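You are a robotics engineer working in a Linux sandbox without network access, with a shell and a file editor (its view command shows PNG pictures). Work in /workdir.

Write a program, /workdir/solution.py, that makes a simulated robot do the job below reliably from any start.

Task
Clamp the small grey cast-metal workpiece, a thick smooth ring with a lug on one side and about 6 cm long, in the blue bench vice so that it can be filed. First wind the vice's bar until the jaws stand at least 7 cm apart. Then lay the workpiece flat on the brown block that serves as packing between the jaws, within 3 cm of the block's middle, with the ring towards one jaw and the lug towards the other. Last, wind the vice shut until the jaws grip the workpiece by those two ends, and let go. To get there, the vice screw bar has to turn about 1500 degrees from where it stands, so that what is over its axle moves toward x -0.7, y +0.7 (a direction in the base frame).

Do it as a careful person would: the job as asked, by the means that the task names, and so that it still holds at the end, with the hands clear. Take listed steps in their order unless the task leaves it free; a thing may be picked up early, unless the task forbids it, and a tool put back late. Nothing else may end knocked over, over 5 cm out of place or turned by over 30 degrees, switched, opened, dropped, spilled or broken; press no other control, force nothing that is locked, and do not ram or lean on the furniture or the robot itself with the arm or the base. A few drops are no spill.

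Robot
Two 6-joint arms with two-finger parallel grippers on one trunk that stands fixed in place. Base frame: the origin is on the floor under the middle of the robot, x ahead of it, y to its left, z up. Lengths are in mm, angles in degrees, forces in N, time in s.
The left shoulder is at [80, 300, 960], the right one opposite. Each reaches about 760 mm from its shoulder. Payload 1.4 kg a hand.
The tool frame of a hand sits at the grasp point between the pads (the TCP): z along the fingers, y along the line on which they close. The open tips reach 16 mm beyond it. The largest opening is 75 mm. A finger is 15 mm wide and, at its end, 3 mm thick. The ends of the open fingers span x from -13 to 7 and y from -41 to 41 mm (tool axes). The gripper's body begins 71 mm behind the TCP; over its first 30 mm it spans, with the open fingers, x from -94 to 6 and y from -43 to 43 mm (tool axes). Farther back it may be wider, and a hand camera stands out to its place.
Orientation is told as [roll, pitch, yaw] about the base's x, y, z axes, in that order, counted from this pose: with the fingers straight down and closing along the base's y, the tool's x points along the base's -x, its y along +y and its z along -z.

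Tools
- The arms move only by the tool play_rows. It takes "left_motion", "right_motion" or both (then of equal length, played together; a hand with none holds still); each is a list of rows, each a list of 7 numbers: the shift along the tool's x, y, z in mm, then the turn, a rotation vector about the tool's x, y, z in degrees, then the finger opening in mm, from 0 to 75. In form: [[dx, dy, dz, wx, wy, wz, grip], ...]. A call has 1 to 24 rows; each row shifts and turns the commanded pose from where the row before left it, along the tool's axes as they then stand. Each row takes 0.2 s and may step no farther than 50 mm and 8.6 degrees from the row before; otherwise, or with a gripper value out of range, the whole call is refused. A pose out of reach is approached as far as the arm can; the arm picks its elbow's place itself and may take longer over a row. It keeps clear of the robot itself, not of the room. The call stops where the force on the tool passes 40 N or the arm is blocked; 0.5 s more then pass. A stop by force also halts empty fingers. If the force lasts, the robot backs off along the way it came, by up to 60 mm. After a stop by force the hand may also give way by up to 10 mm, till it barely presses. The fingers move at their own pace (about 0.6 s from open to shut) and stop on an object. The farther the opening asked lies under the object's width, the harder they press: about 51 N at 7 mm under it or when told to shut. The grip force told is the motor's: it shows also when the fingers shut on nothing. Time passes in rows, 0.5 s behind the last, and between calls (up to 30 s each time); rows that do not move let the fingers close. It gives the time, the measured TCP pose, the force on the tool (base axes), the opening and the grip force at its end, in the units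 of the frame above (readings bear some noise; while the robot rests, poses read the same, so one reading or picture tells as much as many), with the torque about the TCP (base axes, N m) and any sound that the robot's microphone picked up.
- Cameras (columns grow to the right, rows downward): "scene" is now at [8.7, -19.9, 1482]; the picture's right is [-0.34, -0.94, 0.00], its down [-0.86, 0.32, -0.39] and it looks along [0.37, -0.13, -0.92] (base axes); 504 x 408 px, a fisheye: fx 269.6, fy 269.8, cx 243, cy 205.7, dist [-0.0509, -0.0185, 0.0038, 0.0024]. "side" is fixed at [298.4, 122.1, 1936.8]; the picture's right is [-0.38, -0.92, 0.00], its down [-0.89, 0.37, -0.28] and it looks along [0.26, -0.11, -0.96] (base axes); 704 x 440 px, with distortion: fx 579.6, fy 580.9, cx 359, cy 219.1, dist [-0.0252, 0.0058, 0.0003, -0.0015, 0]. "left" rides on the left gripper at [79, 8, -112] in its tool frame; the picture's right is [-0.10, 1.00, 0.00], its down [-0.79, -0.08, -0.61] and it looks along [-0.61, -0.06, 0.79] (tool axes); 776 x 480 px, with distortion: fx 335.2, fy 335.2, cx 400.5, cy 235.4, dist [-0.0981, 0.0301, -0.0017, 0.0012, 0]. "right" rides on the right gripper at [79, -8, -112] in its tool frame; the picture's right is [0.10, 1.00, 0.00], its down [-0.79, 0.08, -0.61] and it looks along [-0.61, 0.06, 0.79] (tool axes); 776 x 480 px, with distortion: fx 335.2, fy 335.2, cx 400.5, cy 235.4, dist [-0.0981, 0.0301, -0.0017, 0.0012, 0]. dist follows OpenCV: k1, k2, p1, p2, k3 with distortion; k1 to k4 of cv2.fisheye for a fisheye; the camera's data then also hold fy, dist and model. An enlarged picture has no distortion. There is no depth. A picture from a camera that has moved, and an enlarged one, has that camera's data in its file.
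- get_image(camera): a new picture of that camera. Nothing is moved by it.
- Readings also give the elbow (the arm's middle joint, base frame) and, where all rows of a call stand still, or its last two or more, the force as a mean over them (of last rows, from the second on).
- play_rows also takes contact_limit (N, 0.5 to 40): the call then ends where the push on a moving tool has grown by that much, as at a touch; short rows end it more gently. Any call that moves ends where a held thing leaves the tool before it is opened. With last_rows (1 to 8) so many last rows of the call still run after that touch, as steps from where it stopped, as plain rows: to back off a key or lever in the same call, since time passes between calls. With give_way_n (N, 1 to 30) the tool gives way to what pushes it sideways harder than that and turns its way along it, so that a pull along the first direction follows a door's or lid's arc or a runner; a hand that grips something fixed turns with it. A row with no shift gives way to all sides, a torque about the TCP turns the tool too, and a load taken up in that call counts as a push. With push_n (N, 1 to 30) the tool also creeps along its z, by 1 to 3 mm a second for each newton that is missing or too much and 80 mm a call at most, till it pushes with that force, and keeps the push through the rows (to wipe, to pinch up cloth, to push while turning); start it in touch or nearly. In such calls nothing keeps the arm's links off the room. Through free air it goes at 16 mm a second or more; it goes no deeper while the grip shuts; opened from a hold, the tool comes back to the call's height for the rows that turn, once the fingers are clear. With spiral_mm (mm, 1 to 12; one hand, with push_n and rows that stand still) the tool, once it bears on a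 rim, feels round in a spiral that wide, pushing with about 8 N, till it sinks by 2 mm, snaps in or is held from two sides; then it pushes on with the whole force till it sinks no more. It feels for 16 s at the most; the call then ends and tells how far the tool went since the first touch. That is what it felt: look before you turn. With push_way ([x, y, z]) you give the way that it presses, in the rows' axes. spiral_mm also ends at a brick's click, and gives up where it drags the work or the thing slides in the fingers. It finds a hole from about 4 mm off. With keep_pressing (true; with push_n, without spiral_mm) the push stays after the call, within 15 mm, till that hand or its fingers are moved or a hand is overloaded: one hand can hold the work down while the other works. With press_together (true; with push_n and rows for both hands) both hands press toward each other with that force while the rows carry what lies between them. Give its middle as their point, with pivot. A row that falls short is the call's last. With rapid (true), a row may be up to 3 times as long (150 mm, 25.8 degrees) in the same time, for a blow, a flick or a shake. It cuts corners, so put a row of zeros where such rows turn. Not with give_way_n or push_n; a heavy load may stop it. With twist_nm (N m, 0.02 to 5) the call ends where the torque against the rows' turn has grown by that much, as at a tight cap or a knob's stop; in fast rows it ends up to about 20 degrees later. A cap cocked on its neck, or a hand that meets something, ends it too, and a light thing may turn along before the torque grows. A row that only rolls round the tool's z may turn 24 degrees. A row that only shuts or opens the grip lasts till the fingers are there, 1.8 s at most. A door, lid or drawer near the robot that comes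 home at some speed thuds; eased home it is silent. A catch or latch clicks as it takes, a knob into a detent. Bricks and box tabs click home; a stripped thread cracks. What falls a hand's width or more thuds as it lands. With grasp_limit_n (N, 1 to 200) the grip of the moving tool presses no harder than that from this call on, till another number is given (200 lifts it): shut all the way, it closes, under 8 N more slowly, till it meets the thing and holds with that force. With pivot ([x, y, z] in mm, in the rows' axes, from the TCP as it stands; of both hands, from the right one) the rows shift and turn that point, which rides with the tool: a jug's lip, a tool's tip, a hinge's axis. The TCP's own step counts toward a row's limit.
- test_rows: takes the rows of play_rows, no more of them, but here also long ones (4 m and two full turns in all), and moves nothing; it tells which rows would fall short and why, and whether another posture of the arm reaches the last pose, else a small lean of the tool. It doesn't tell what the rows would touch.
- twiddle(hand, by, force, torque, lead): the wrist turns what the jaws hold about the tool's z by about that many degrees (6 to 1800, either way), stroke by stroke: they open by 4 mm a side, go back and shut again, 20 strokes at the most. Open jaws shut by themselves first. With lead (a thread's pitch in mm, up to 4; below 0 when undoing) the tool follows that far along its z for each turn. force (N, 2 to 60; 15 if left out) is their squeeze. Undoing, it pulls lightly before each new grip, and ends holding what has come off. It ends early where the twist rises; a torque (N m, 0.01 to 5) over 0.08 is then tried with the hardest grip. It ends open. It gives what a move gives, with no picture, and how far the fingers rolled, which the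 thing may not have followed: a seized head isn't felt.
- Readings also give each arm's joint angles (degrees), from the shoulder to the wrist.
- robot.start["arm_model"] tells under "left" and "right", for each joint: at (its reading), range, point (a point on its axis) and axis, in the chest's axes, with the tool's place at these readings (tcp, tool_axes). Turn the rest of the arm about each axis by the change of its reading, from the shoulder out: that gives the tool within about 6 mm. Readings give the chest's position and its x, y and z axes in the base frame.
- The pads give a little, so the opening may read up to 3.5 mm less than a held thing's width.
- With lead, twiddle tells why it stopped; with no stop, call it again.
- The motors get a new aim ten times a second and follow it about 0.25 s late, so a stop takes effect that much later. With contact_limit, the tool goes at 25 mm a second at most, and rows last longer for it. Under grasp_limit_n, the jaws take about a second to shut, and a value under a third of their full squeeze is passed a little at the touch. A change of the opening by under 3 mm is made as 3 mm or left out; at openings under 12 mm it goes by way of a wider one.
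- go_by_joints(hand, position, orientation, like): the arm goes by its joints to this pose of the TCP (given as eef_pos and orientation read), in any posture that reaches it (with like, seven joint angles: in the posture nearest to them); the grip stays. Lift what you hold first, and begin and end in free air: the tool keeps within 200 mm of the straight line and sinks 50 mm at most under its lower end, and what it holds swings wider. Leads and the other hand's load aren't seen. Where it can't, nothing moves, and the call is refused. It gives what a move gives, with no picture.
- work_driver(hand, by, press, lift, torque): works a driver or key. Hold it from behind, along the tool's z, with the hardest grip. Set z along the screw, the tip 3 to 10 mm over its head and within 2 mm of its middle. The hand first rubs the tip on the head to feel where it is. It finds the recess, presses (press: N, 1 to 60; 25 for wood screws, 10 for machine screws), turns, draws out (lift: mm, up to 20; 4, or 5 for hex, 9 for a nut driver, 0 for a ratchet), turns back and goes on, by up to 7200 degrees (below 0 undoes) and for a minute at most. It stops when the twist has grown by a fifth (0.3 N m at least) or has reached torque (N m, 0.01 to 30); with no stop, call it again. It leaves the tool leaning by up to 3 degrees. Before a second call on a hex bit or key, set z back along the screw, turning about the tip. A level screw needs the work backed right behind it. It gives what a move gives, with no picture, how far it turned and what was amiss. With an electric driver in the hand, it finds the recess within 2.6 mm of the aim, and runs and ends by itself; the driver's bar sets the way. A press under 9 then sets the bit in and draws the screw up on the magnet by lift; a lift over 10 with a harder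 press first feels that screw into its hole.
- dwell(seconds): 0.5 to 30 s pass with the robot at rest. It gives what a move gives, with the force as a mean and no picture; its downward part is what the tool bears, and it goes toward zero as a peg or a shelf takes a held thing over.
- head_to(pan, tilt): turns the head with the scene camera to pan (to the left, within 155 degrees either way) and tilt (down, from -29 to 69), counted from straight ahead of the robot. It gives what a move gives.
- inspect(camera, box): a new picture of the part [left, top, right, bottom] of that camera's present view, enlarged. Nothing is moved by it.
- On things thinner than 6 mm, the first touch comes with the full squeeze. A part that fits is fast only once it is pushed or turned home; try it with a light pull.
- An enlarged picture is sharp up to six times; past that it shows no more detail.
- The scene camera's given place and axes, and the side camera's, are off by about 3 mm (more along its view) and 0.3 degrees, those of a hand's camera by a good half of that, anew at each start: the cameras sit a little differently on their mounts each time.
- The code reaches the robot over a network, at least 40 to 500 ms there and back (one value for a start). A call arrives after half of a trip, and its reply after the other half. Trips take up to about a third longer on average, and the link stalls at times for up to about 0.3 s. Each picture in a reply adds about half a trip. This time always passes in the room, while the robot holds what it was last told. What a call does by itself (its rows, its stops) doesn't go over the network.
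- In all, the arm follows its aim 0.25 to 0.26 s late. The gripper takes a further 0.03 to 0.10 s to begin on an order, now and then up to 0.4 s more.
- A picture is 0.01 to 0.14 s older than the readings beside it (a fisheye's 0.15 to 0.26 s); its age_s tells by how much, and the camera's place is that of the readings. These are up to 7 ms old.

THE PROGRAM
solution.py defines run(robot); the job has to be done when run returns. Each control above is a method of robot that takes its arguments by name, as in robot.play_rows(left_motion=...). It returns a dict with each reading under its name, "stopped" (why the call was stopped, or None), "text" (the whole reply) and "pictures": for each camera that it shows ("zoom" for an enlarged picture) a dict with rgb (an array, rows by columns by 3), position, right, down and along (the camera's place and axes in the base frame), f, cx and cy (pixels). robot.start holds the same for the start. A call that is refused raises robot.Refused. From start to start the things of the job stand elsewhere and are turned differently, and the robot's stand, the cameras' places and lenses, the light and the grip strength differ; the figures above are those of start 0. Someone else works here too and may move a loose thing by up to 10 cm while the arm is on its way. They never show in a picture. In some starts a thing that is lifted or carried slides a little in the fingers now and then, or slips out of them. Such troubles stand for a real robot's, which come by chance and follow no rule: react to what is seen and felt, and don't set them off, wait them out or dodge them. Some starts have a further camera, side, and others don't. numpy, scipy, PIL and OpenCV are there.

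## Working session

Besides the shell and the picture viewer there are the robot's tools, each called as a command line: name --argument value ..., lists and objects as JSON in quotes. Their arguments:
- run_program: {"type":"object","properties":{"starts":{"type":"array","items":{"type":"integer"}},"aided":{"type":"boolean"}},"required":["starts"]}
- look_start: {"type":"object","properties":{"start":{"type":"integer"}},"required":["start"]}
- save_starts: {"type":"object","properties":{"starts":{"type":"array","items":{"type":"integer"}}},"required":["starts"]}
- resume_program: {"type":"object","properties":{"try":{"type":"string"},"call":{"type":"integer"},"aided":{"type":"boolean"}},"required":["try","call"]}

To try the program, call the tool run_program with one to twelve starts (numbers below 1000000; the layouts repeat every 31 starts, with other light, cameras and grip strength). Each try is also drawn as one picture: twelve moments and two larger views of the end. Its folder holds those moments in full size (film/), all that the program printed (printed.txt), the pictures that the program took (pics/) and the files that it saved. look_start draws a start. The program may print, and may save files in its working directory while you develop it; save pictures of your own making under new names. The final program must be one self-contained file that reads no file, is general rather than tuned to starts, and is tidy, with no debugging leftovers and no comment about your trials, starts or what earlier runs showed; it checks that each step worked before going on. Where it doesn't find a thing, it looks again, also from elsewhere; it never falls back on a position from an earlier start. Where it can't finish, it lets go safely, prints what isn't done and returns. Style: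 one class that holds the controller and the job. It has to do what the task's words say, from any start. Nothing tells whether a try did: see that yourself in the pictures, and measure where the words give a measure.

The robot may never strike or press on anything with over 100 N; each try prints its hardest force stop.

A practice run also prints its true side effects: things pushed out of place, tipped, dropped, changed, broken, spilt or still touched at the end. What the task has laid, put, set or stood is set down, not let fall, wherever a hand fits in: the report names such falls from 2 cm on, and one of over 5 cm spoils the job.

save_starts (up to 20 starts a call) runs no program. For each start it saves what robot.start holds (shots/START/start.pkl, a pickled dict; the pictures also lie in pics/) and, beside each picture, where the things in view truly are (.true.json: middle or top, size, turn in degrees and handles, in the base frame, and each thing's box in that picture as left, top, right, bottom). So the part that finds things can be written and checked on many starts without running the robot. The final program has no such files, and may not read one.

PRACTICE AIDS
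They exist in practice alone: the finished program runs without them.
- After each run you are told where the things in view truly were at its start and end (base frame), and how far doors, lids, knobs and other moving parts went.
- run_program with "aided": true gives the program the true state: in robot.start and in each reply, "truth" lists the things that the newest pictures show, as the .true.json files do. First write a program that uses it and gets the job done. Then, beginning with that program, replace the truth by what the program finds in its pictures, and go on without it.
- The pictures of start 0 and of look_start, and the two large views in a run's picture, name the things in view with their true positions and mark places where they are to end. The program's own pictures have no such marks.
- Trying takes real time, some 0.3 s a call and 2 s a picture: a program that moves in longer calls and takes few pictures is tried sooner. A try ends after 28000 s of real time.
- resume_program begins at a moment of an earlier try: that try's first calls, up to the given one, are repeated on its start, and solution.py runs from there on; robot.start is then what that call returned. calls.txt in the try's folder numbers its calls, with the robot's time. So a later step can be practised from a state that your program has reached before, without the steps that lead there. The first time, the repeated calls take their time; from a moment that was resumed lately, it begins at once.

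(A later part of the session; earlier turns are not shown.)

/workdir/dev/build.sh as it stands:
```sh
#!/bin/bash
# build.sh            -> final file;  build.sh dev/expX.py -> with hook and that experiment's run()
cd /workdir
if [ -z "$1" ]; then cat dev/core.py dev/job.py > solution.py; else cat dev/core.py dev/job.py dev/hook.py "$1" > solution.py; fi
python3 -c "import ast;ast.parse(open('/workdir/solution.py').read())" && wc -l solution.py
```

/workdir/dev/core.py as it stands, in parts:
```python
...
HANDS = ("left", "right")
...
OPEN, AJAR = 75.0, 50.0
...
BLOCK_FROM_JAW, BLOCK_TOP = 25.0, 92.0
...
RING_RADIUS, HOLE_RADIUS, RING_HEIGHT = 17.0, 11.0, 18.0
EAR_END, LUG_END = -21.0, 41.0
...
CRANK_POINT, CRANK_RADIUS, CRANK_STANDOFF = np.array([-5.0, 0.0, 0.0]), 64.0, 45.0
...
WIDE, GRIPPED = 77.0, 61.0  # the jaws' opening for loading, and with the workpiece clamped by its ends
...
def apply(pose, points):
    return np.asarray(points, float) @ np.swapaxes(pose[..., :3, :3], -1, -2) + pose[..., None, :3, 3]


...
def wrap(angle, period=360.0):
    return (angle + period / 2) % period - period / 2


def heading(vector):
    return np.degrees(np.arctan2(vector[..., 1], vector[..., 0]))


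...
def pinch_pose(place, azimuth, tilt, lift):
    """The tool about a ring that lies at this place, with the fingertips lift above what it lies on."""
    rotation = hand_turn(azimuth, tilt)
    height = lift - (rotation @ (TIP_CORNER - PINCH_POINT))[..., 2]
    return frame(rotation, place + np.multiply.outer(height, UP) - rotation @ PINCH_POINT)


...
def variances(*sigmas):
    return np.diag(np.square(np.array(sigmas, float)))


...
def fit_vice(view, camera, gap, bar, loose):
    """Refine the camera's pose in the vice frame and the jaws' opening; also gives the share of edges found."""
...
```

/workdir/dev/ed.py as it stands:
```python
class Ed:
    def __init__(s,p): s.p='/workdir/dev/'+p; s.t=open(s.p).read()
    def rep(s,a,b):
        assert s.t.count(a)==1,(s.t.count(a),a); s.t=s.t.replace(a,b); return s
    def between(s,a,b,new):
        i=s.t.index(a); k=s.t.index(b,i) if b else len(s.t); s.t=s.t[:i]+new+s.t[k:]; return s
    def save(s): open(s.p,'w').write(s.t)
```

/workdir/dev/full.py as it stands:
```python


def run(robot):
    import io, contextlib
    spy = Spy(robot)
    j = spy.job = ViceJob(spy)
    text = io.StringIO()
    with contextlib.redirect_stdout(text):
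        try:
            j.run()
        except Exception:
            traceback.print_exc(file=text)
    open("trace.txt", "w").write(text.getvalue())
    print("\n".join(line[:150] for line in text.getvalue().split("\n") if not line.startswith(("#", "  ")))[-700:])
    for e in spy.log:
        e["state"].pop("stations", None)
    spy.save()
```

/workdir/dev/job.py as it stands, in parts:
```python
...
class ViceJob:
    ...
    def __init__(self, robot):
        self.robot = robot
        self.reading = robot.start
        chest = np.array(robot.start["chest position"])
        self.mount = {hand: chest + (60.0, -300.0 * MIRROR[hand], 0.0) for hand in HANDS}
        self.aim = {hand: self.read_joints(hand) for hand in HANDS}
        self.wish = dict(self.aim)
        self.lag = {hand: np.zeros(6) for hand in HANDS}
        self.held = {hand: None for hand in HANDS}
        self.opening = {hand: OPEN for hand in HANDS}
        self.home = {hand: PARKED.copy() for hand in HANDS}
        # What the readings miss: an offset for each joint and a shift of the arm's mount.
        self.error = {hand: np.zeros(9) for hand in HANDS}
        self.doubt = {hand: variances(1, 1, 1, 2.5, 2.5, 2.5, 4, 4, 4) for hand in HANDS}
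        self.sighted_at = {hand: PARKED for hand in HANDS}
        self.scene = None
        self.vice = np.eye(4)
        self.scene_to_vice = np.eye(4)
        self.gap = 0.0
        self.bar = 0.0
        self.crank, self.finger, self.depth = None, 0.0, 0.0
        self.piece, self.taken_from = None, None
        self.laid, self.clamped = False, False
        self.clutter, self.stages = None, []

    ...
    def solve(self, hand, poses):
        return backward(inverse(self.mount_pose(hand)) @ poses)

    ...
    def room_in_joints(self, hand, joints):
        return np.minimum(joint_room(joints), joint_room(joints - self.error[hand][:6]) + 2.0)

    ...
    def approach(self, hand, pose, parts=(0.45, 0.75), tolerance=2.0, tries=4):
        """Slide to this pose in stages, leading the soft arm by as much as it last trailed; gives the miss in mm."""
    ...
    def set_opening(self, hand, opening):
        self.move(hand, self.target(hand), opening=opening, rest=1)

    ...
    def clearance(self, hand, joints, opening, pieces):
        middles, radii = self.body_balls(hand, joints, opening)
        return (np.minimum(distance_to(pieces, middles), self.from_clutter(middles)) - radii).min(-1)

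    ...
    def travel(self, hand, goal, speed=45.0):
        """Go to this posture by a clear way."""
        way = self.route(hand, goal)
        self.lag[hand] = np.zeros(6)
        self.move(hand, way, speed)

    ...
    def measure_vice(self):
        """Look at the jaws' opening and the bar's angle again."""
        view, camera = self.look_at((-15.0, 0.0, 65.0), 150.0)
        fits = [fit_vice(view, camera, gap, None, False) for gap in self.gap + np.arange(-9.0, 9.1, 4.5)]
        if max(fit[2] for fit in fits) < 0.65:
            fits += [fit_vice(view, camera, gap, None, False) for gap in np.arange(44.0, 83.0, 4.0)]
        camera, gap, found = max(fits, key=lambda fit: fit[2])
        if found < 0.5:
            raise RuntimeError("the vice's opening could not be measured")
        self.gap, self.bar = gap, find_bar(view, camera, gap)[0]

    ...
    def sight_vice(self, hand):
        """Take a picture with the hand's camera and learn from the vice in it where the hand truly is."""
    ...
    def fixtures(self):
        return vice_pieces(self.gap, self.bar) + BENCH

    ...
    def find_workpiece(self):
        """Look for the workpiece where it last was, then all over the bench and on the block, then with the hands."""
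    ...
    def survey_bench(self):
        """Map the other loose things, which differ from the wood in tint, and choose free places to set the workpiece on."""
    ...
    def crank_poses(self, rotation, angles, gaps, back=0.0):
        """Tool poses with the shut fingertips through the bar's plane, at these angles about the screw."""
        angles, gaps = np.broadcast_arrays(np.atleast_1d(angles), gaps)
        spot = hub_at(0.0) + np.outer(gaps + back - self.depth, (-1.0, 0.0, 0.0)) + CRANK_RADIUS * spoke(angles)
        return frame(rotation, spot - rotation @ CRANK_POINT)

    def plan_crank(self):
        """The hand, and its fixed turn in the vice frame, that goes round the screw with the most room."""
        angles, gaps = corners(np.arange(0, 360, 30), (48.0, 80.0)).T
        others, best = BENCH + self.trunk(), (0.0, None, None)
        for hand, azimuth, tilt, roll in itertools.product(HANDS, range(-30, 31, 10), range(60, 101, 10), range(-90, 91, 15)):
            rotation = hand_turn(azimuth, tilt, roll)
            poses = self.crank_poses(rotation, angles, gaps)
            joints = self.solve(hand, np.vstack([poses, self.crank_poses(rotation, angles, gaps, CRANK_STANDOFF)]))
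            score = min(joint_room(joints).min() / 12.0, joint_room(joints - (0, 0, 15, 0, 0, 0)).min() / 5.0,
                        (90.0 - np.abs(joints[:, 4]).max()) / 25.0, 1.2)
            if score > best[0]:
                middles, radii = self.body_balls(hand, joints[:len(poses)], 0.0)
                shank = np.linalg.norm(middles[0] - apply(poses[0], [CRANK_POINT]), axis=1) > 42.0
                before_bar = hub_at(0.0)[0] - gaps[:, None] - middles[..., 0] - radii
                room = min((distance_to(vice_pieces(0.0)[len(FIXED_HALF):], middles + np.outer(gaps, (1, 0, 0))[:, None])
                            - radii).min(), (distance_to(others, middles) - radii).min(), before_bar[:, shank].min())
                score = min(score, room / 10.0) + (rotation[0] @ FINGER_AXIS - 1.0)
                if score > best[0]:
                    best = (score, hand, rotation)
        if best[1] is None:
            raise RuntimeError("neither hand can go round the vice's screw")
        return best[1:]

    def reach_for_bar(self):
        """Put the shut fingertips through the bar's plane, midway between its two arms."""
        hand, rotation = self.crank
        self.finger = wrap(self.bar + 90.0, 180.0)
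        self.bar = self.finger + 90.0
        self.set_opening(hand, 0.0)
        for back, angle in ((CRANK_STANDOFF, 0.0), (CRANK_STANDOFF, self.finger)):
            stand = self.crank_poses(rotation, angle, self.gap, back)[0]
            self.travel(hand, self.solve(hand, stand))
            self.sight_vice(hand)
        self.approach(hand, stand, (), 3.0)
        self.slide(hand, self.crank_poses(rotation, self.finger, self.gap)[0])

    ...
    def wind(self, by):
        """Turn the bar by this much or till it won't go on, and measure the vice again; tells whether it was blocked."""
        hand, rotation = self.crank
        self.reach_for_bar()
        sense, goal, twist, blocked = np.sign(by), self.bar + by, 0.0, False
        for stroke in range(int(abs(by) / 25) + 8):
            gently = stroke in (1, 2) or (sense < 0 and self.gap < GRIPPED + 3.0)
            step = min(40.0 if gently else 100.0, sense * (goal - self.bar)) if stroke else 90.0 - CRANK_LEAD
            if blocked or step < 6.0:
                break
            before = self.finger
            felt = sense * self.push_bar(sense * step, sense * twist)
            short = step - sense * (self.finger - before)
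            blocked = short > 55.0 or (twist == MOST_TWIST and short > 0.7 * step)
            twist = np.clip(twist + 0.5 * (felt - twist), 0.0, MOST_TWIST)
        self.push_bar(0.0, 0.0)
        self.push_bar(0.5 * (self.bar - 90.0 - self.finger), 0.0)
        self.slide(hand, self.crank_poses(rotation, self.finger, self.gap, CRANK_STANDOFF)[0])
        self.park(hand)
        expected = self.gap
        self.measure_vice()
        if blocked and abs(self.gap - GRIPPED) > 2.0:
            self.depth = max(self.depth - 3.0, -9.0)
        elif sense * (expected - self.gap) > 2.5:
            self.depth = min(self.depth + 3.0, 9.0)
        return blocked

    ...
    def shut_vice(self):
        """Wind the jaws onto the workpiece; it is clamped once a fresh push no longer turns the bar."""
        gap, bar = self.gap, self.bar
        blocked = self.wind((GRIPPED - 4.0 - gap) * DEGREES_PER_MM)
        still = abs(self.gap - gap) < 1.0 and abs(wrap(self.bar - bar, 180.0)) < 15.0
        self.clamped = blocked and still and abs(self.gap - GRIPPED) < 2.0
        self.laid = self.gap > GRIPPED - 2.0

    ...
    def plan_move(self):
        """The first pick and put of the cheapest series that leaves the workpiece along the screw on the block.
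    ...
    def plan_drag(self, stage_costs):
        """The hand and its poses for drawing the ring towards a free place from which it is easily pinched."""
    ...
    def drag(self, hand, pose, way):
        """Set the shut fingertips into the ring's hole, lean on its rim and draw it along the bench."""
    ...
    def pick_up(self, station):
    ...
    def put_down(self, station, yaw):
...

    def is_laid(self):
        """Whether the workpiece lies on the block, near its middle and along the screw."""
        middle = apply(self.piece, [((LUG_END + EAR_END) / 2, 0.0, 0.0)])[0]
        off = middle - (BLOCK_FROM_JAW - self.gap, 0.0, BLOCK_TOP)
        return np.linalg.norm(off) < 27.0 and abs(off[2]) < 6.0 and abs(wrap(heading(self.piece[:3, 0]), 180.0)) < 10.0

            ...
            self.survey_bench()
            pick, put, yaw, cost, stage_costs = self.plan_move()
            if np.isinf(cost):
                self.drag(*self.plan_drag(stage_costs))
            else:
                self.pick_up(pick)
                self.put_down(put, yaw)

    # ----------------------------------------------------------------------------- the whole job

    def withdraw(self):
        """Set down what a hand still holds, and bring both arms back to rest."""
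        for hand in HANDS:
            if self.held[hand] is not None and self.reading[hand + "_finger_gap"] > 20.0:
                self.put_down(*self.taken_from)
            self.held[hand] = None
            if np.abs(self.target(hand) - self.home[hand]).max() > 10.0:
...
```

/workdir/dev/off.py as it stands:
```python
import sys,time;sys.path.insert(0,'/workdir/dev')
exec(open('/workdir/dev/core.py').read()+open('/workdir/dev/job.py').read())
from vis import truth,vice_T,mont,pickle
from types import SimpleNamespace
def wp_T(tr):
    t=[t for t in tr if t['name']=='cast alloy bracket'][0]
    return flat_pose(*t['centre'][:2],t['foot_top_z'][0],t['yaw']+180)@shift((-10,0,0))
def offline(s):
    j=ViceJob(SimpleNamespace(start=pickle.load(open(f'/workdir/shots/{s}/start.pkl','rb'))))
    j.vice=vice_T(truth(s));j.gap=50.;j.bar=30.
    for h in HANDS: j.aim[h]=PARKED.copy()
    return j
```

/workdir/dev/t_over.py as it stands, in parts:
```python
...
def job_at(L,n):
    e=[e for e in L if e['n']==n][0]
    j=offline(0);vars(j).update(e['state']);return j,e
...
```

View /workdir/v/over.png

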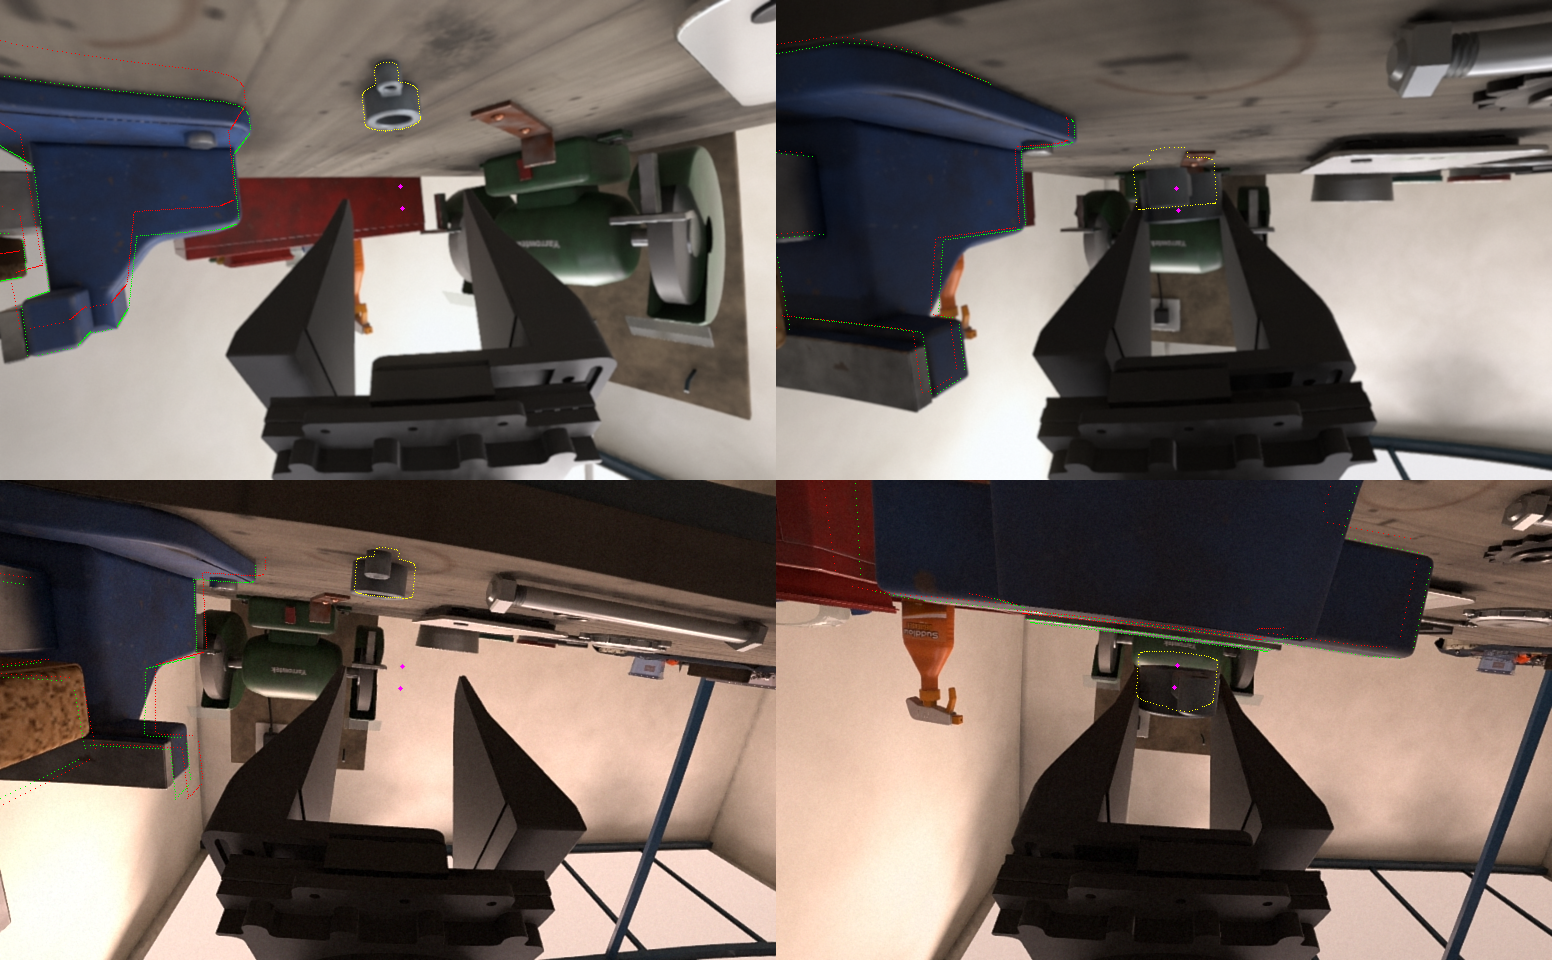

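```bash
cd /workdir/dev && python3 - <<'EOF'
from ed import Ed
e=Ed('job.py')
e.rep("variances(1, 1, 1, 2.5, 2.5, 2.5, 4, 4, 4)","variances(1, 1, 1, 3, 3, 3, 5, 5, 5)")
e.rep('''        fits = [fit_vice(view, camera, gap, None, False) for gap in self.gap + np.arange(-9.0, 9.1, 4.5)]
        if max(fit[2] for fit in fits) < 0.65:
            fits += [fit_vice(view, camera, gap, None, False) for gap in np.arange(44.0, 83.0, 4.0)]
''','''        fits = [fit_vice(view, camera, gap, None, False) for gap in np.arange(35.0, 84.0, 3.0)]
''')
e.between('''        self.finger = wrap(self.bar + 90.0, 180.0)''','''        self.approach(hand, stand, (), 3.0)''','''        in_view = np.degrees(np.arctan2(*rotation[1:, 0]))
        self.finger = in_view + wrap(self.bar + 90.0 - in_view, 180.0)
        self.bar = self.finger + 90.0
        self.set_opening(hand, 0.0)
        for angle in sorted((in_view - 50.0, in_view + 50.0), key=lambda angle: -abs(angle - self.finger)):
            self.travel(hand, self.solve(hand, self.crank_poses(rotation, angle, self.gap, CRANK_STANDOFF)[0]))
            self.sight_vice(hand)
        stand = self.crank_poses(rotation, self.finger, self.gap, CRANK_STANDOFF)[0]
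''')
e.rep("self.gap < GRIPPED + 3.0)","self.gap < GRIPPED + 4.0)")
e.rep("if blocked and abs(self.gap - GRIPPED) > 2.0:","if blocked and abs(self.gap - GRIPPED) > 3.0:")
e.rep("(GRIPPED - 4.0 - gap)","(GRIPPED - 6.0 - gap)")
e.rep('''abs(self.gap - GRIPPED) < 2.0
        self.laid = self.gap > GRIPPED - 2.0''','''abs(self.gap - GRIPPED) < 3.0
        self.laid = self.gap > GRIPPED - 3.0''')
e.between('''    def is_laid(self):''','''    # ----------------------------------------------------------------------------- the whole job''','''    def is_laid(self, askew):
        """Whether the workpiece lies on the block, near its middle and within this angle of the screw."""
        middle = apply(self.piece, [((LUG_END + EAR_END) / 2, 0.0, 0.0)])[0]
        off = middle - (BLOCK_FROM_JAW - self.gap, 0.0, BLOCK_TOP)
        return np.linalg.norm(off) < 27.0 and abs(off[2]) < 6.0 and abs(wrap(heading(self.piece[:3, 0]), 180.0)) < askew

    def move_workpiece(self):
        """Bring the workpiece one move nearer to lying on the block."""
        self.find_workpiece()
        self.laid = self.is_laid(10.0)
        if not self.laid:
            self.survey_bench()
            pick, put, yaw, cost, stage_costs = self.plan_move()
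            if cost > 40.0 and self.is_laid(18.0):
                self.laid = True
            elif np.isfinite(cost):
                self.pick_up(pick)
                self.put_down(put, yaw)
            else:
                self.drag(*self.plan_drag(stage_costs))

''')
e.rep('''        if best[1] is None:
            raise RuntimeError("the workpiece lies out of reach")''','''        if best[1] is None or place[2] > RING_HEIGHT:
            raise RuntimeError("the workpiece lies out of reach")''')
e.save()
EOF
cd .. && dev/build.sh dev/full.py
```

```text
1605 solution.py
```

run_program --starts '[4,5,17,21,23]' --aided true

```text
start 4: the program ran to its end; ended at 226 s after 145 calls; force stops 0; side effects: none; picture: runs/018_start4/film.png
truly, at the start (base frame, mm): vice screw bar middle [475.0, -70.0, 914.0], turned to 3000.0 degrees (shut 0.0, open 200.0); cast alloy bracket middle [806.0, 86.0, 877.0], turned 48.0 degrees; sanding block middle [572.0, -70.0, 945.0], turned -90.0 degrees; front wheel axle middle [630.0, 259.0, 878.0], turned 0.0 degrees; axle nut middle [630.0, 167.0, 878.0], turned 0.0 degrees; vice jaw middle [550.0, -70.0, 938.0], slid to 50.0 (shut 0.0, open 80.0); greasy drive sprocket middle [690.0, 260.0, 873.0], turned -90.0 degrees
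truly, at the end (base frame, mm): vice screw bar middle [466.0, -70.0, 914.0], turned to 3532.2 degrees (shut 0.0, open 200.0); cast alloy bracket middle [569.0, -59.0, 969.0], turned 0.0 degrees; sanding block middle [563.0, -70.0, 945.0], turned -90.0 degrees; vice jaw middle [541.0, -70.0, 938.0], slid to 58.9 (shut 0.0, open 80.0); front wheel axle middle [630.0, 259.0, 878.0], turned 0.0 degrees; axle nut middle [630.0, 167.0, 878.0], turned 0.0 degrees
truly, parts that move: vice screw bar turns from 0 (shut) to 200 (open) degrees: 3000 at the start, 3000 to 4485.1 on the way, 3532.2 at the end; vice jaw slides from 0 (shut) to 80 (open) mm: 50 at the start, 50 to 74.8 on the way, 58.9 at the end; kitchen scale tare button slides from 0 (shut) to 2 (open) mm: -0 at the start, -0 to -0 on the way, -0 at the end; bench grinder switch turns from -7 (shut) to 7 (open) degrees: -7 at the start, -7 to -7 on the way, -7 at the end; bench grinder wheels turns from 0 (shut) to 180 (open) degrees: 0 at the start, 0 to 0 on the way, 0 at the end
The workpiece is clamped in the vice.

start 5: the program ran to its end; ended at 305 s after 176 calls; force stops 0; side effects: none; picture: runs/018_start5/film.png
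truly, at the start (base frame, mm): vice screw bar middle [525.0, -70.0, 914.0], turned to 3000.0 degrees (shut 0.0, open 200.0); cast alloy bracket middle [818.0, 130.0, 877.0], turned 62.0 degrees; sanding block middle [622.0, -70.0, 945.0], turned -90.0 degrees; front wheel axle middle [680.0, 259.0, 878.0], turned 0.0 degrees; vice jaw middle [600.0, -70.0, 938.0], slid to 50.0 (shut 0.0, open 80.0); axle nut middle [680.0, 167.0, 878.0], turned 0.0 degrees; greasy drive sprocket middle [740.0, 260.0, 873.0], turned -90.0 degrees
truly, at the end (base frame, mm): vice screw bar middle [516.0, -70.0, 914.0], turned to 3532.3 degrees (shut 0.0, open 200.0); cast alloy bracket middle [619.0, -59.0, 969.0], turned 0.0 degrees; sanding block middle [613.0, -70.0, 945.0], turned -90.0 degrees; vice jaw middle [591.0, -70.0, 938.0], slid to 58.9 (shut 0.0, open 80.0)
truly, parts that move: vice screw bar turns from 0 (shut) to 200 (open) degrees: 3000 at the start, 3000 to 4483.1 on the way, 3532.3 at the end; vice jaw slides from 0 (shut) to 80 (open) mm: 50 at the start, 50 to 74.7 on the way, 58.9 at the end; kitchen scale tare button slides from 0 (shut) to 2 (open) mm: -0 at the start, -0 to -0 on the way, -0 at the end; bench grinder switch turns from -7 (shut) to 7 (open) degrees: -7 at the start, -7 to -7 on the way, -7 at the end; bench grinder wheels turns from 0 (shut) to 180 (open) degrees: 0 at the start, 0 to 0 on the way, 0 at the end
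The workpiece is clamped in the vice.

start 17: the program ran to its end; ended at 723 s after 380 calls; force stops 0; side effects: drive sprocket was pushed out of place; picture: runs/018_start17/film.png
truly, at the start (base frame, mm): vice screw bar middle [633.0, -103.0, 914.0], turned to 3000.0 degrees (shut 0.0, open 200.0); cast alloy bracket middle [755.0, 211.0, 877.0], turned -7.0 degrees; sanding block middle [701.0, -34.0, 945.0], turned -45.0 degrees; front wheel axle middle [510.0, 240.0, 878.0], turned 45.0 degrees; greasy drive sprocket middle [552.0, 283.0, 873.0], turned -45.0 degrees; axle nut middle [575.0, 175.0, 878.0], turned 45.0 degrees; kitchen scale tare button middle [692.0, 360.0, 887.0], slid to -0.0 (shut 0.0, open 2.0); kitchen scale middle [714.0, 460.0, 877.0], turned -45.0 degrees; round engine cover middle [536.0, 627.0, 877.0], turned -25.0 degrees; vice jaw middle [686.0, -50.0, 938.0], slid to 50.0 (shut 0.0, open 80.0)
truly, at the end (base frame, mm): vice screw bar middle [613.0, -122.0, 914.0], turned to 4674.7 degrees (shut 0.0, open 200.0); cast alloy bracket middle [575.0, 270.0, 877.0], turned -76.0 degrees; sanding block middle [682.0, -54.0, 945.0], turned -45.0 degrees; greasy drive sprocket middle [452.0, 336.0, 873.0], turned -4.0 degrees; front wheel axle middle [503.0, 237.0, 878.0], turned 50.0 degrees; axle nut middle [573.0, 177.0, 878.0], turned 50.0 degrees; round engine cover middle [536.0, 627.0, 877.0], turned -25.0 degrees
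truly, parts that move: vice screw bar turns from 0 (shut) to 200 (open) degrees: 3000 at the start, 3000 to 4674.7 on the way, 4674.7 at the end; kitchen scale tare button slides from 0 (shut) to 2 (open) mm: -0 at the start, -0 to -0 on the way, -0 at the end; vice jaw slides from 0 (shut) to 80 (open) mm: 50 at the start, 50 to 77.9 on the way, 77.9 at the end; bench grinder switch turns from -7 (shut) to 7 (open) degrees: -7 at the start, -7 to -7 on the way, -7 at the end; bench grinder wheels turns from 0 (shut) to 180 (open) degrees: 0 at the start, 0 to 0 on the way, 0 at the end
Not done: laying the workpiece on the block, and what comes after it.

start 21: the program ran to its end; ended at 285 s after 174 calls; force stops 0; side effects: none; picture: runs/018_start21/film.png
truly, at the start (base frame, mm): vice screw bar middle [425.0, -120.0, 914.0], turned to 3000.0 degrees (shut 0.0, open 200.0); cast alloy bracket middle [717.0, 89.0, 877.0], turned 79.0 degrees; sanding block middle [522.0, -120.0, 945.0], turned -90.0 degrees; front wheel axle middle [580.0, 209.0, 878.0], turned 0.0 degrees; vice jaw middle [500.0, -120.0, 938.0], slid to 50.0 (shut 0.0, open 80.0); axle nut middle [580.0, 117.0, 878.0], turned 0.0 degrees; greasy drive sprocket middle [640.0, 210.0, 873.0], turned -90.0 degrees; kitchen scale tare button middle [794.0, 165.0, 887.0], slid to -0.0 (shut 0.0, open 2.0); red sorting tray middle [770.0, -520.0, 978.0], turned -90.0 degrees
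truly, at the end (base frame, mm): vice screw bar middle [416.0, -120.0, 914.0], turned to 3530.9 degrees (shut 0.0, open 200.0); cast alloy bracket middle [518.0, -120.0, 969.0], turned -180.0 degrees; sanding block middle [513.0, -120.0, 945.0], turned -90.0 degrees; vice jaw middle [491.0, -120.0, 938.0], slid to 58.9 (shut 0.0, open 80.0); front wheel axle middle [572.0, 209.0, 878.0], turned -5.0 degrees; axle nut middle [564.0, 118.0, 878.0], turned -5.0 degrees
truly, parts that move: vice screw bar turns from 0 (shut) to 200 (open) degrees: 3000 at the start, 3000 to 4487.7 on the way, 3530.9 at the end; vice jaw slides from 0 (shut) to 80 (open) mm: 50 at the start, 50 to 74.8 on the way, 58.9 at the end; kitchen scale tare button slides from 0 (shut) to 2 (open) mm: -0 at the start, -0 to -0 on the way, -0 at the end; bench grinder switch turns from -7 (shut) to 7 (open) degrees: -7 at the start, -7 to -7 on the way, -7 at the end; bench grinder wheels turns from 0 (shut) to 180 (open) degrees: 0 at the start, 0 to 0 on the way, 0 at the end
The workpiece is clamped in the vice.

start 23: the program ran to its end; ended at 200 s after 133 calls; force stops 0; side effects: none; picture: runs/018_start23/film.png
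truly, at the start (base frame, mm): vice screw bar middle [475.0, -20.0, 914.0], turned to 3000.0 degrees (shut 0.0, open 200.0); cast alloy bracket middle [705.0, 87.0, 877.0], turned -155.0 degrees; sanding block middle [572.0, -20.0, 945.0], turned -90.0 degrees; front wheel axle middle [630.0, 309.0, 878.0], turned 0.0 degrees; axle nut middle [630.0, 217.0, 878.0], turned 0.0 degrees; greasy drive sprocket middle [690.0, 310.0, 873.0], turned -90.0 degrees; vice jaw middle [550.0, -20.0, 938.0], slid to 50.0 (shut 0.0, open 80.0); red sorting tray middle [820.0, -420.0, 978.0], turned -90.0 degrees; kitchen scale tare button middle [844.0, 265.0, 887.0], slid to -0.0 (shut 0.0, open 2.0)
truly, at the end (base frame, mm): vice screw bar middle [466.0, -20.0, 914.0], turned to 3532.5 degrees (shut 0.0, open 200.0); cast alloy bracket middle [568.0, -22.0, 969.0], turned -180.0 degrees; sanding block middle [563.0, -21.0, 945.0], turned -91.0 degrees; front wheel axle middle [630.0, 309.0, 878.0], turned 0.0 degrees; vice jaw middle [541.0, -20.0, 938.0], slid to 58.9 (shut 0.0, open 80.0); axle nut middle [630.0, 217.0, 878.0], turned 0.0 degrees
truly, parts that move: vice screw bar turns from 0 (shut) to 200 (open) degrees: 3000 at the start, 3000 to 4483.4 on the way, 3532.5 at the end; vice jaw slides from 0 (shut) to 80 (open) mm: 50 at the start, 50 to 74.7 on the way, 58.9 at the end; kitchen scale tare button slides from 0 (shut) to 2 (open) mm: -0 at the start, -0 to -0 on the way, -0 at the end; bench grinder switch turns from -7 (shut) to 7 (open) degrees: -7 at the start, -7 to -7 on the way, -7 at the end; bench grinder wheels turns from 0 (shut) to 180 (open) degrees: 0 at the start, 0 to 0 on the way, 0 at the end
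The workpiece is clamped in the vice.
```

```bash
cd /workdir/runs && grep -v "push_bar\|sight_vice\|hand fit" 018_start17/trace.txt | cut -c1-165 | head -62; for s in 4 5 21 23; do echo "== $s"; grep "plan_move\|drag\|put_down\|find_work\|Trouble" 018_start$s/trace.txt | cut -c1-150; done
```

```text
#11 t=17 find_vice: [715. , -16. , 869.1, 0. , 0. , 45.4], 50.1, 30.0
#11 t=17 plan_crank: right, [ 9.3, -3.4, -1.7], [ 2.9, 9.2, -2.5]
#18 t=29 approach: [-0.2, -0.2, 0.6, -0.3, 0.1, 0.1], push, [-1.4, 0. , 0.1], true, [189.7, 127.2, 0. , 128. , 18. , 0. ]
#45 t=85 measure_vice: 78.6, 84.0, [4674.7, 77.9]
#46 t=85 find_workpiece: [191.8, 126.7, -0. , 128.2, 0. ], true, [190. , 127.2, 0. , 128. , 18. , 0. ]
#47 t=85 plan_move: inf, l [191.8 126.7 -0. ] az128 t10 l4, l [-49.3 0. 92. ] az0 t10 l4, 0.0
   track: ring 0.99 lug 0.45 [ 0.3 -0.7 -2.3 -0.3 -0.1  0.3]
#50 t=95 sight_workpiece: [192.2, 125.8, -1.1, 128.4, 0. ], true, [190. , 127.2, 0. , 128. , 18. , 0. ], [-0.6, 0.2, 0.4, 1.5, -2.5, -0.6, -2.2, -2.3, -1. ]
#53 t=101 approach: [-7.6, -6.1, -0.4, 0.2, -0.1, -0.7], push, [ 1.1, -2.1, -0.8], true, [190. , 127.2, 0. , 128. , 18. , 0. ]
#59 t=116 drag: left, [-25.8, 179.3, 0. ], [166. , 306. , -0. , 128.2, 0. ], true, [189.3, 127.9, 0. , 128. , 18. , 0. ]
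#63 t=119 find_workpiece: [191.3, 127.1, 0. , 128.4, 0. ], true, [189.3, 127.9, 0. , 128. , 18. , 0. ]
#64 t=119 plan_move: inf, l [191.3 127.1 0. ] az128 t10 l4, l [-49.3 0. 92. ] az0 t10 l4, 0.0
   track: ring 0.99 lug 0.78 [ 0.4 -0.3 -2.3 -0.2 -0.  -0.4]
#67 t=134 sight_workpiece: [191.8, 126.6, -1.5, 128.1, 0. ], true, [189.3, 127.9, 0. , 128. , 18. , 0. ], [-0.5, 0.2, 0.3, 2. , -2.5, -0.5, -0.9, -2.9, -0.2]
#73 t=144 approach: [-1.6, 1.2, 2.5, 0.4, 0.3, -0.1], push, [-0.7, 1. , 0.4], true, [189.3, 127.9, 0. , 128. , 18. , 0. ]
#78 t=157 drag: left, [-63.3, 118.9, -0. ], [128. , 246. , 0. , 128.4, 0. ], true, [117.4, 241.2, 0. , 130. , 18. , 0. ]
#80 t=160 find_workpiece: [120.1, 241.3, 0. , 129.9, 0. ], true, [117.4, 241.2, 0. , 130. , 18. , 0. ]
#81 t=160 plan_move: inf, l [120.1 241.3 0. ] az130 t10 l4, l [-49.3 0. 92. ] az0 t10 l4, 0.0
   track: ring 1.00 lug 1.00 [ 0.1  0.4 -1.5 -0.  -0.  -0.4]
#84 t=169 sight_workpiece: [120.4, 241.6, -1.1, 129.4, 0. ], true, [117.4, 241.2, 0. , 130. , 18. , 0. ], [-0.5, 0.1, 0.2, 1.9, -2.2, -0.1, -1.1, -3.3, -0. ]
#87 t=174 approach: [ 0.5, 0.1, 1.2, -0. , -0.1, -0.1], push, [-0.1, -0.1, -1.1], true, [117.4, 241.2, 0. , 130. , 18. , 0. ]
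#92 t=184 drag: left, [-18.1, 34.7, -0. ], [102. , 276. , 0. , 129.9, 0. ], true, [ 99.1, 266.7, 0. , 130. , 18. , 0. ]
#94 t=187 find_workpiece: [101.6, 267.2, -0. , 129.6, 0. ], true, [ 99.1, 266.7, 0. , 130. , 18. , 0. ]
#95 t=187 plan_move: inf, l [101.6 267.2 -0. ] az130 t10 l4, l [-49.3 0. 92. ] az0 t10 l4, 0.0
   track: ring 0.99 lug 1.00 [ 0.3  0.5 -0.8 -0.1 -0.  -0.4]
#98 t=196 sight_workpiece: [101.9, 267.7, -0.5, 129.2, 0. ], true, [ 99.1, 266.7, 0. , 130. , 18. , 0. ], [-0.6, 0.3, 0.1, 1.9, -2.1, -0. , -1.1, -1.9, 1.1]
#101 t=201 approach: [ 0.7, -1.1, -0.6, -0.1, -0.2, 0.1], push, [ 0.8, -0.7, -1.2], true, [ 99.1, 266.7, 0. , 130. , 18. , 0. ]
#106 t=212 drag: left, [-1.6, 36.8, 0. ], [100. , 304. , -0. , 129.6, 0. ], true, [ 96.1, 293.5, 0. , 129. , 18. , 0. ]
#108 t=214 find_workpiece: [ 98.4, 293.5, 0. , 128.7, 0. ], true, [ 96.1, 293.5, 0. , 129. , 18. , 0. ]
#109 t=214 plan_move: inf, l [ 98.4 293.5 0. ] az129 t10 l4, l [-49.3 0. 92. ] az0 t10 l4, 0.0
   track: ring 0.99 lug 1.00 [ 0.7  0.7 -0.7 -0.1 -0.  -0.6]
#112 t=223 sight_workpiece: [ 99.1, 294.1, -0.5, 128.1, 0. ], true, [ 96.1, 293.5, 0. , 129. , 18. , 0. ], [-0.7, 0.4, -0. , 2.1, -2.1, -0.1, -0.9, -0.3, 1.2]
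#118 t=232 approach: [-0.3, 0.5, -1.7, 0.1, 0. , -0. ], push, [ 0.3, -0. , -0.5], true, [ 96.1, 293.5, 0. , 129. , 18. , 0. ]
#123 t=241 drag: left, [17.6, 26.5, -0. ], [116. , 320. , 0. , 128.7, 0. ], true, [108. , 308.2, 0. , 128. , 18. , 0. ]
#125 t=244 find_workpiece: [110.6, 309.2, 0. , 128.7, 0. ], true, [108. , 308.2, 0. , 128. , 18. , 0. ]
#126 t=244 plan_move: inf, l [110.6 309.2 0. ] az129 t10 l4, l [-49.3 0. 92. ] az0 t10 l4, 0.0
   track: ring 1.00 lug 1.00 [ 1.4  1.1 -0.6 -0.1 -0.  -0.7]
#129 t=252 sight_workpiece: [111.9, 310.2, -0.4, 127.9, 0. ], true, [108. , 308.2, 0. , 128. , 18. , 0. ], [-0.8, 0.4, -0.1, 2.1, -2. , -0.1, -0.5, 0.4, 0.9]
#132 t=258 approach: [-0.9, 0.3, -1. , 0.1, -0. , -0.1], push, [-0.2, 0.3, -0.1], true, [108. , 308.2, 0. , 128. , 18. , 0. ]
#137 t=268 drag: left, [-28.6, -43.2, -0. ], [ 82. , 266. , 0. , 128.7, 0. ], true, [ 82.5, 272.9, 0. , 97. , 18. , 0. ]
#139 t=271 find_workpiece: [ 84.2, 273.2, 0. , 97.2, 0. ], true, [ 82.5, 272.9, 0. , 97. , 18. , 0. ]
#140 t=271 plan_move: inf, l [ 84.2 273.2 0. ] az97 t10 l4, l [-49.3 0. 92. ] az0 t10 l4, 0.0
   track: ring 0.99 lug 0.97 [ 1.   1.2 -0.6 -0.   0.1 -0.6]
#143 t=280 sight_workpiece: [ 85.1, 274.2, -0.5, 96.6, 0. ], true, [ 82.5, 272.9, 0. , 97. , 18. , 0. ], [-0.8, 0.4, -0. , 2.1, -2. , -0.1, -0.6, 1. , 1.1]
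#147 t=287 approach: [-0.5, -0.7, 1.3, -0.1, -0.2, -0.2], push, [ 0.1, -0.3, -1.1], true, [ 82.5, 272.9, 0. , 97. , 18. , 0. ]
#152 t=296 drag: left, [15.8, 30.8, -0. ], [100. , 304. , 0. , 97.2, 0. ], true, [ 93.7, 295.5, 0. , 96. , 18. , 0. ]
#154 t=299 find_workpiece: [ 95.7, 295.6, 0. , 96.2, 0. ], true, [ 93.7, 295.5, 0. , 96. , 18. , 0. ]
#155 t=299 plan_move: inf, l [ 95.7 295.6 0. ] az96 t10 l4, l [-49.3 0. 92. ] az0 t10 l4, 0.0
   track: ring 1.00 lug 0.94 [ 0.4  1.5 -0.6 -0.1  0.1 -0.6]
#158 t=308 sight_workpiece: [ 96.1, 296.9, -0.4, 95.6, 0. ], true, [ 93.7, 295.5, 0. , 96. , 18. , 0. ], [-0.8, 0.4, -0.1, 2.1, -2.1, -0.2, -0.7, 1.3, 1.3]
#164 t=316 approach: [ 0.4, -0.1, -0.4, 0.1, 0.2, -0. ], push, [-0. , -0.4, -0.8], true, [ 93.7, 295.5, 0. , 96. , 18. , 0. ]
#169 t=326 drag: left, [20.3, 24.4, -0. ], [116. , 320. , 0. , 96.2, 0. ], true, [106.1, 308.2, 0. , 94. , 18. , 0. ]
#171 t=329 find_workpiece: [108.4, 309.1, 0. , 94.9, 0. ], true, [106.1, 308.2, 0. , 94. , 18. , 0. ]
#172 t=329 plan_move: inf, l [108.4 309.1 0. ] az95 t10 l4, l [-49.3 0. 92. ] az0 t10 l4, 0.0
   track: ring 1.00 lug 0.90 [ 1.2  1.6 -0.5 -0.   0.1 -0.4]
#175 t=338 sight_workpiece: [109.5, 310.6, -0.4, 94.5, 0. ], true, [106.1, 308.2, 0. , 94. , 18. , 0. ], [-0.9, 0.4, -0.1, 2. , -2. , -0.1, -0.2, 1.7, 1.1]
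#180 t=345 approach: [-0. , -1.5, 1.1, -0.1, 0. , -0.2], push, [ 0.3, -0.4, -1.1], true, [106.1, 308.2, 0. , 94. , 18. , 0. ]
#185 t=356 drag: left, [-26.4, -43.1, -0. ], [ 82. , 266. , 0. , 94.9, 0. ], true, [ 79. , 273.7, 0. , 81. , 18. , 0. ]
#187 t=359 find_workpiece: [ 81.4, 274.7, 0. , 82.3, 0. ], true, [ 79. , 273.7, 0. , 81. , 18. , 0. ]
#188 t=359 plan_move: inf, l [ 81.4 274.7 0. ] az82 t10 l4, l [-49.3 0. 92. ] az0 t10 l4, 0.0
   track: ring 1.00 lug 0.88 [ 1.   1.5 -0.6 -0.   0.1 -0.4]
#191 t=367 sight_workpiece: [ 82.4, 276. , -0.5, 81.8, 0. ], true, [ 79. , 273.7, 0. , 81. , 18. , 0. ], [-0.9, 0.4, -0.1, 2.1, -2. , -0.2, -0.2, 1.9, 1.1]
== 4
#61 t=82 find_workpiece: [ 216.8, 163.5, 0. , -133.1, 0. ], true, [ 213.9, 163.4, 0. , -132. , 18. , 0. ]
#62 t=82 plan_move: inf, l [216.8 163.5 0. ] az-133 t10 l4, l [-48.5 0. 92. ] az0 t10 l4, 0.0
#75 t=112 drag: left, [-194.8, -15.5, -0. ], [ 22. , 148. , 0. , -133.1, 0. ], true, [ 28.8, 151.5, 0. , -131. , 18. , 0. ]
#77 t=115 find_workpiece: [ 30.1, 150.9, 0. , -131.4, 0. ], true, [ 28.8, 151.5, 0. , -131. , 18. , 0. ]
#78 t=115 plan_move: 33.0, l [ 30.1 150.9 0. ] az9 t45 l4, l [-28.5 14. 92. ] az-40 t45 l4, 180.0
#94 t=142 put_down: [-28.6, 13.8, 92. , 179.8, 0. ], true, [-27.8, 11.3, 92. , 176. , 18. , 0. ]
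#96 t=145 find_workpiece: [-26.6, 11. , 92. , 175.8, 0. ], true, [-27.8, 11.3, 92. , 176. , 18. , 0. ]
== 5
#55 t=87 find_workpiece: [ 176.1, 209.2, 0. , -118.2, 0. ], true, [ 174. , 208.8, 0. , -118. , 18. , 0. ]
#56 t=87 plan_move: inf, l [176.1 209.2 0. ] az-118 t10 l4, l [-48.1 0. 92. ] az0 t10 l4, 0.0
#67 t=114 drag: left, [-138.1, -55.2, -0. ], [ 38. , 154. , 0. , -118.2, 0. ], true, [ 43.7, 166. , 0. , -116. , 18. , 0. ]
#70 t=120 find_workpiece: [ 45.3, 166.5, -0. , -116. , 0. ], true, [ 43.7, 166. , 0. , -116. , 18. , 0. ]
#71 t=120 plan_move: inf, l [ 45.3 166.5 -0. ] az-116 t10 l4, l [-48.1 0. 92. ] az0 t10 l4, 0.0
#82 t=143 drag: left, [-19.3, 33.5, 0. ], [ 26., 200., -0., -116., 0.], true, [ 23. , 185.8, 0. , -118. , 18. , 0. ]
#84 t=146 find_workpiece: [ 23.9, 185.4, -0. , -119. , 0. ], true, [ 23. , 185.8, 0. , -118. , 18. , 0. ]
#85 t=146 plan_move: 56.0, l [ 23.9 185.4 -0. ] az21 t51 l4, l [ 48. 194. 0.] az-20 t51 l4, 200.0
#102 t=176 put_down: [ 49.1, 194.2, 0. , -159.9, 0. ], true, [ 50.8, 189.9, 0. , -163. , 18. , 0. ]
#104 t=179 find_workpiece: [ 51.9, 189.4, -0. , -163.3, 0. ], true, [ 50.8, 189.9, 0. , -163. , 18. , 0. ]
#105 t=179 plan_move: 34.0, l [ 51.9 189.4 -0. ] az7 t57 l4, l [-28.1 14. 92. ] az-10 t57 l9, 180.0
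#121 t=208 put_down: [-28.2, 13.4, 92. , 179.8, 0. ], true, [-30.7, 11.5, 92. , 177. , 18. , 0. ]
#123 t=211 find_workpiece: [-28.7, 11.6, 92. , 177.3, 0. ], true, [-30.7, 11.5, 92. , 177. , 18. , 0. ]
== 21
#72 t=104 find_workpiece: [ 172. , 220.4, 0. , -101.8, 0. ], true, [ 170.1, 218.8, 0. , -101. , 18. , 0. ]
#73 t=104 plan_move: inf, l [172. 220.4 0. ] az-102 t10 l4, l [-48.3 0. 92. ] az0 t10 l4, 0.0
#84 t=130 drag: left, [-150. , -16.4, -0. ], [ 22. , 204. , 0. , -101.8, 0. ], true, [ 21.5, 207.7, 0. , -103. , 18. , 0. ]
#86 t=133 find_workpiece: [ 22.7, 208. , 0. , -103. , 0. ], true, [ 21.5, 207.7, 0. , -103. , 18. , 0. ]
#87 t=133 plan_move: 46.0, l [ 22.7 208. 0. ] az-73 t45 l4, l [ 22. 176. 0.] az20 t45 l4, 350.0
#102 t=162 put_down: [ 22.3, 176.2, 0. , -9.8, 0. ], true, [ 23.3, 174.6, 0. , -9. , 18. , 0. ]
#104 t=165 find_workpiece: [ 23.4, 174.3, 0. , -9. , 0. ], true, [ 23.3, 174.6, 0. , -9. , 18. , 0. ]
#105 t=165 plan_move: 22.0, r [ 23.4 174.3 0. ] az-9 t51 l4, r [-48.3 0. 92. ] az0 t38 l4, 0.0
#122 t=195 put_down: [-50.1, -0. , 92. , 0. , 0. ], true, [-51.8, 0. , 92. , -0. , 18. , 0. ]
#124 t=198 find_workpiece: [-52.2, -0.5, 92. , 0.6, 0. ], true, [-51.8, 0. , 92. , -0. , 18. , 0. ]
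== 23
#48 t=69 find_workpiece: [ 98.3, 102.5, 0. , 25.1, 0. ], true, [ 97.2, 102.8, 0. , 25. , 18. , 0. ]
#49 t=69 plan_move: inf, l [ 98.3 102.5 0. ] az25 t10 l4, l [-48.4 0. 92. ] az0 t10 l4, 0.0
#60 t=92 drag: left, [-76.3, 95.5, -0. ], [ 22. , 198. , 0. , 25.1, 0. ], true, [ 16. , 187.3, 0. , 22. , 18. , 0. ]
#62 t=94 find_workpiece: [ 16.2, 187.3, -0. , 21.8, 0. ], true, [ 16. , 187.3, 0. , 22. , 18. , 0. ]
#63 t=94 plan_move: 22.0, l [ 16.2 187.3 -0. ] az22 t45 l4, l [-48.4 0. 92. ] az0 t45 l4, 0.0
#81 t=121 put_down: [-47.8, -0.6, 92. , -0. , 0. ], true, [-45.7, -2.2, 92. , 1. , 18. , 0. ]
#83 t=124 find_workpiece: [ -46.1, -2.4, 92. , -177.3, 0. ], true, [-45.7, -2.2, 92. , 1. , 18. , 0. ]
```

```bash
cd /workdir/dev && cat > t_17.py <<'EOF'
from t_over import *
np.set_printoptions(precision=0,suppress=True,linewidth=220)
L=pickle.load(open('../runs/018_start17/log.pkl','rb'));j,e=job_at(L,47);print(j.error,j.gap,j.bar)
az=np.arange(-60,31,10.);ti=np.arange(48,73,3.)
for hand in HANDS:
  for x,y in((-j.gap/2+10,0),(-j.gap/2+10,14),(-j.gap/2+10,-14),(-26,0),(-j.gap/2-10,0)):
    A,T=np.meshgrid(az,ti);P=pinch_pose(np.array([x,y,92.]),A,T,9.)
    J=j.solve(hand,P);ok=j.room_in_joints(hand,J)>0.1
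    cl=j.clearance(hand,J.reshape(-1,6),AJAR,j.fixtures()).reshape(A.shape)
    cl=np.where(ok,cl,-99);k=np.unravel_index(cl.argmax(),cl.shape)
    print(hand,round(x),y,'best clear %.1f at az %.0f tilt %.0f elbow %.0f'%(cl[k],A[k],T[k],J[k][2]),'n>2.5:',(cl>2.5).sum())
    if hand=='right' and y==0 and x>-30 and x!=-26: print(np.c_[ti,cl])
EOF
export OMP_NUM_THREADS=1; python3 t_17.py; grep -n "approach\|drag\|pick_up\|put_down" ../runs/018_start21/trace.txt | cut -c1-30 | tr '\n' ' '; python3 - <<'EOF'
import pickle
L=pickle.load(open('/workdir/runs/018_start21/log.pkl','rb'));last=None
for e in L:
    for t in e['reply'].get('truth') or []:
        if t['name']=='axle nut' and t['centre']!=last: last=t['centre'];print(e['n'],e['name'],last)
EOF
```

```text
{'left': array([0., 0., 0., 0., 0., 0., 0., 0., 0.]), 'right': array([ -0.,  -1.,   2.,  -6.,  -1.,   3., -24.,  -5.,   5.])} 78.63392659559418 84.0
left -29 0 best clear -3.8 at az -60 tilt 69 elbow 31 n>2.5: 0
left -29 14 best clear -0.9 at az -60 tilt 66 elbow 35 n>2.5: 0
left -29 -14 best clear -6.8 at az -60 tilt 72 elbow 25 n>2.5: 0
left -26 0 best clear -3.8 at az -60 tilt 69 elbow 30 n>2.5: 0
left -49 0 best clear -10.3 at az -60 tilt 69 elbow 36 n>2.5: 0
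right -29 0 best clear -0.2 at az -10 tilt 66 elbow 30 n>2.5: 0
[[ 48. -99. -99. -99. -99. -99. -99. -99. -99. -99. -99.]
 [ 51. -99. -99. -99. -99. -99. -99. -99. -99. -99. -99.]
 [ 54. -99. -99. -99. -99. -99. -99. -99. -99. -99. -99.]
 [ 57. -99. -99. -99. -99. -99. -99. -99. -99. -99. -99.]
 [ 60. -99. -99. -99. -99. -99. -99. -99. -99. -99. -99.]
 [ 63. -99. -99. -99. -99. -99. -99. -99. -99. -99. -99.]
 [ 66. -99. -99.  -1.  -2.  -1.  -0. -99. -99. -99. -99.]
 [ 69. -99. -99.  -4.  -4.  -4.  -2.  -2. -99. -99. -99.]
 [ 72. -99.  -6.  -6.  -7.  -7.  -3.  -3. -99. -99. -99.]]
right -29 14 best clear -0.2 at az -10 tilt 66 elbow 37 n>2.5: 0
right -29 -14 best clear -1.0 at az -20 tilt 66 elbow 28 n>2.5: 0
right -26 0 best clear 0.4 at az -10 tilt 66 elbow 24 n>2.5: 0
right -49 0 best clear -0.9 at az 0 tilt 66 elbow 37 n>2.5: 0
7:#17 t=30 approach: [-0.1, 3. 64:#79 t=117 approach: [-0.2,  65:#84 t=130 drag: left, [-150 72:#92 t=145 approach: [ 0.9,  73:#94 t=149 pick_up: 32.9, [  76:#97 t=154 approach: [ 0.9,  77:#100 t=158 approach: [ 0.2, 78:#102 t=162 put_down: [ 22.3 85:#112 t=179 approach: [ 0.8, 86:#114 t=182 pick_up: 32.4, [ 89:#117 t=188 approach: [-1.2, 90:#120 t=192 approach: [-1.8, 91:#122 t=195 put_down: [-50.1 97:#130 t=211 approach: [ 0. , 125:#163 t=267 approach: [ 0.1 1 play_rows [580.0, 117.0, 878.0]
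82 play_rows [564.0, 118.0, 878.0]
```

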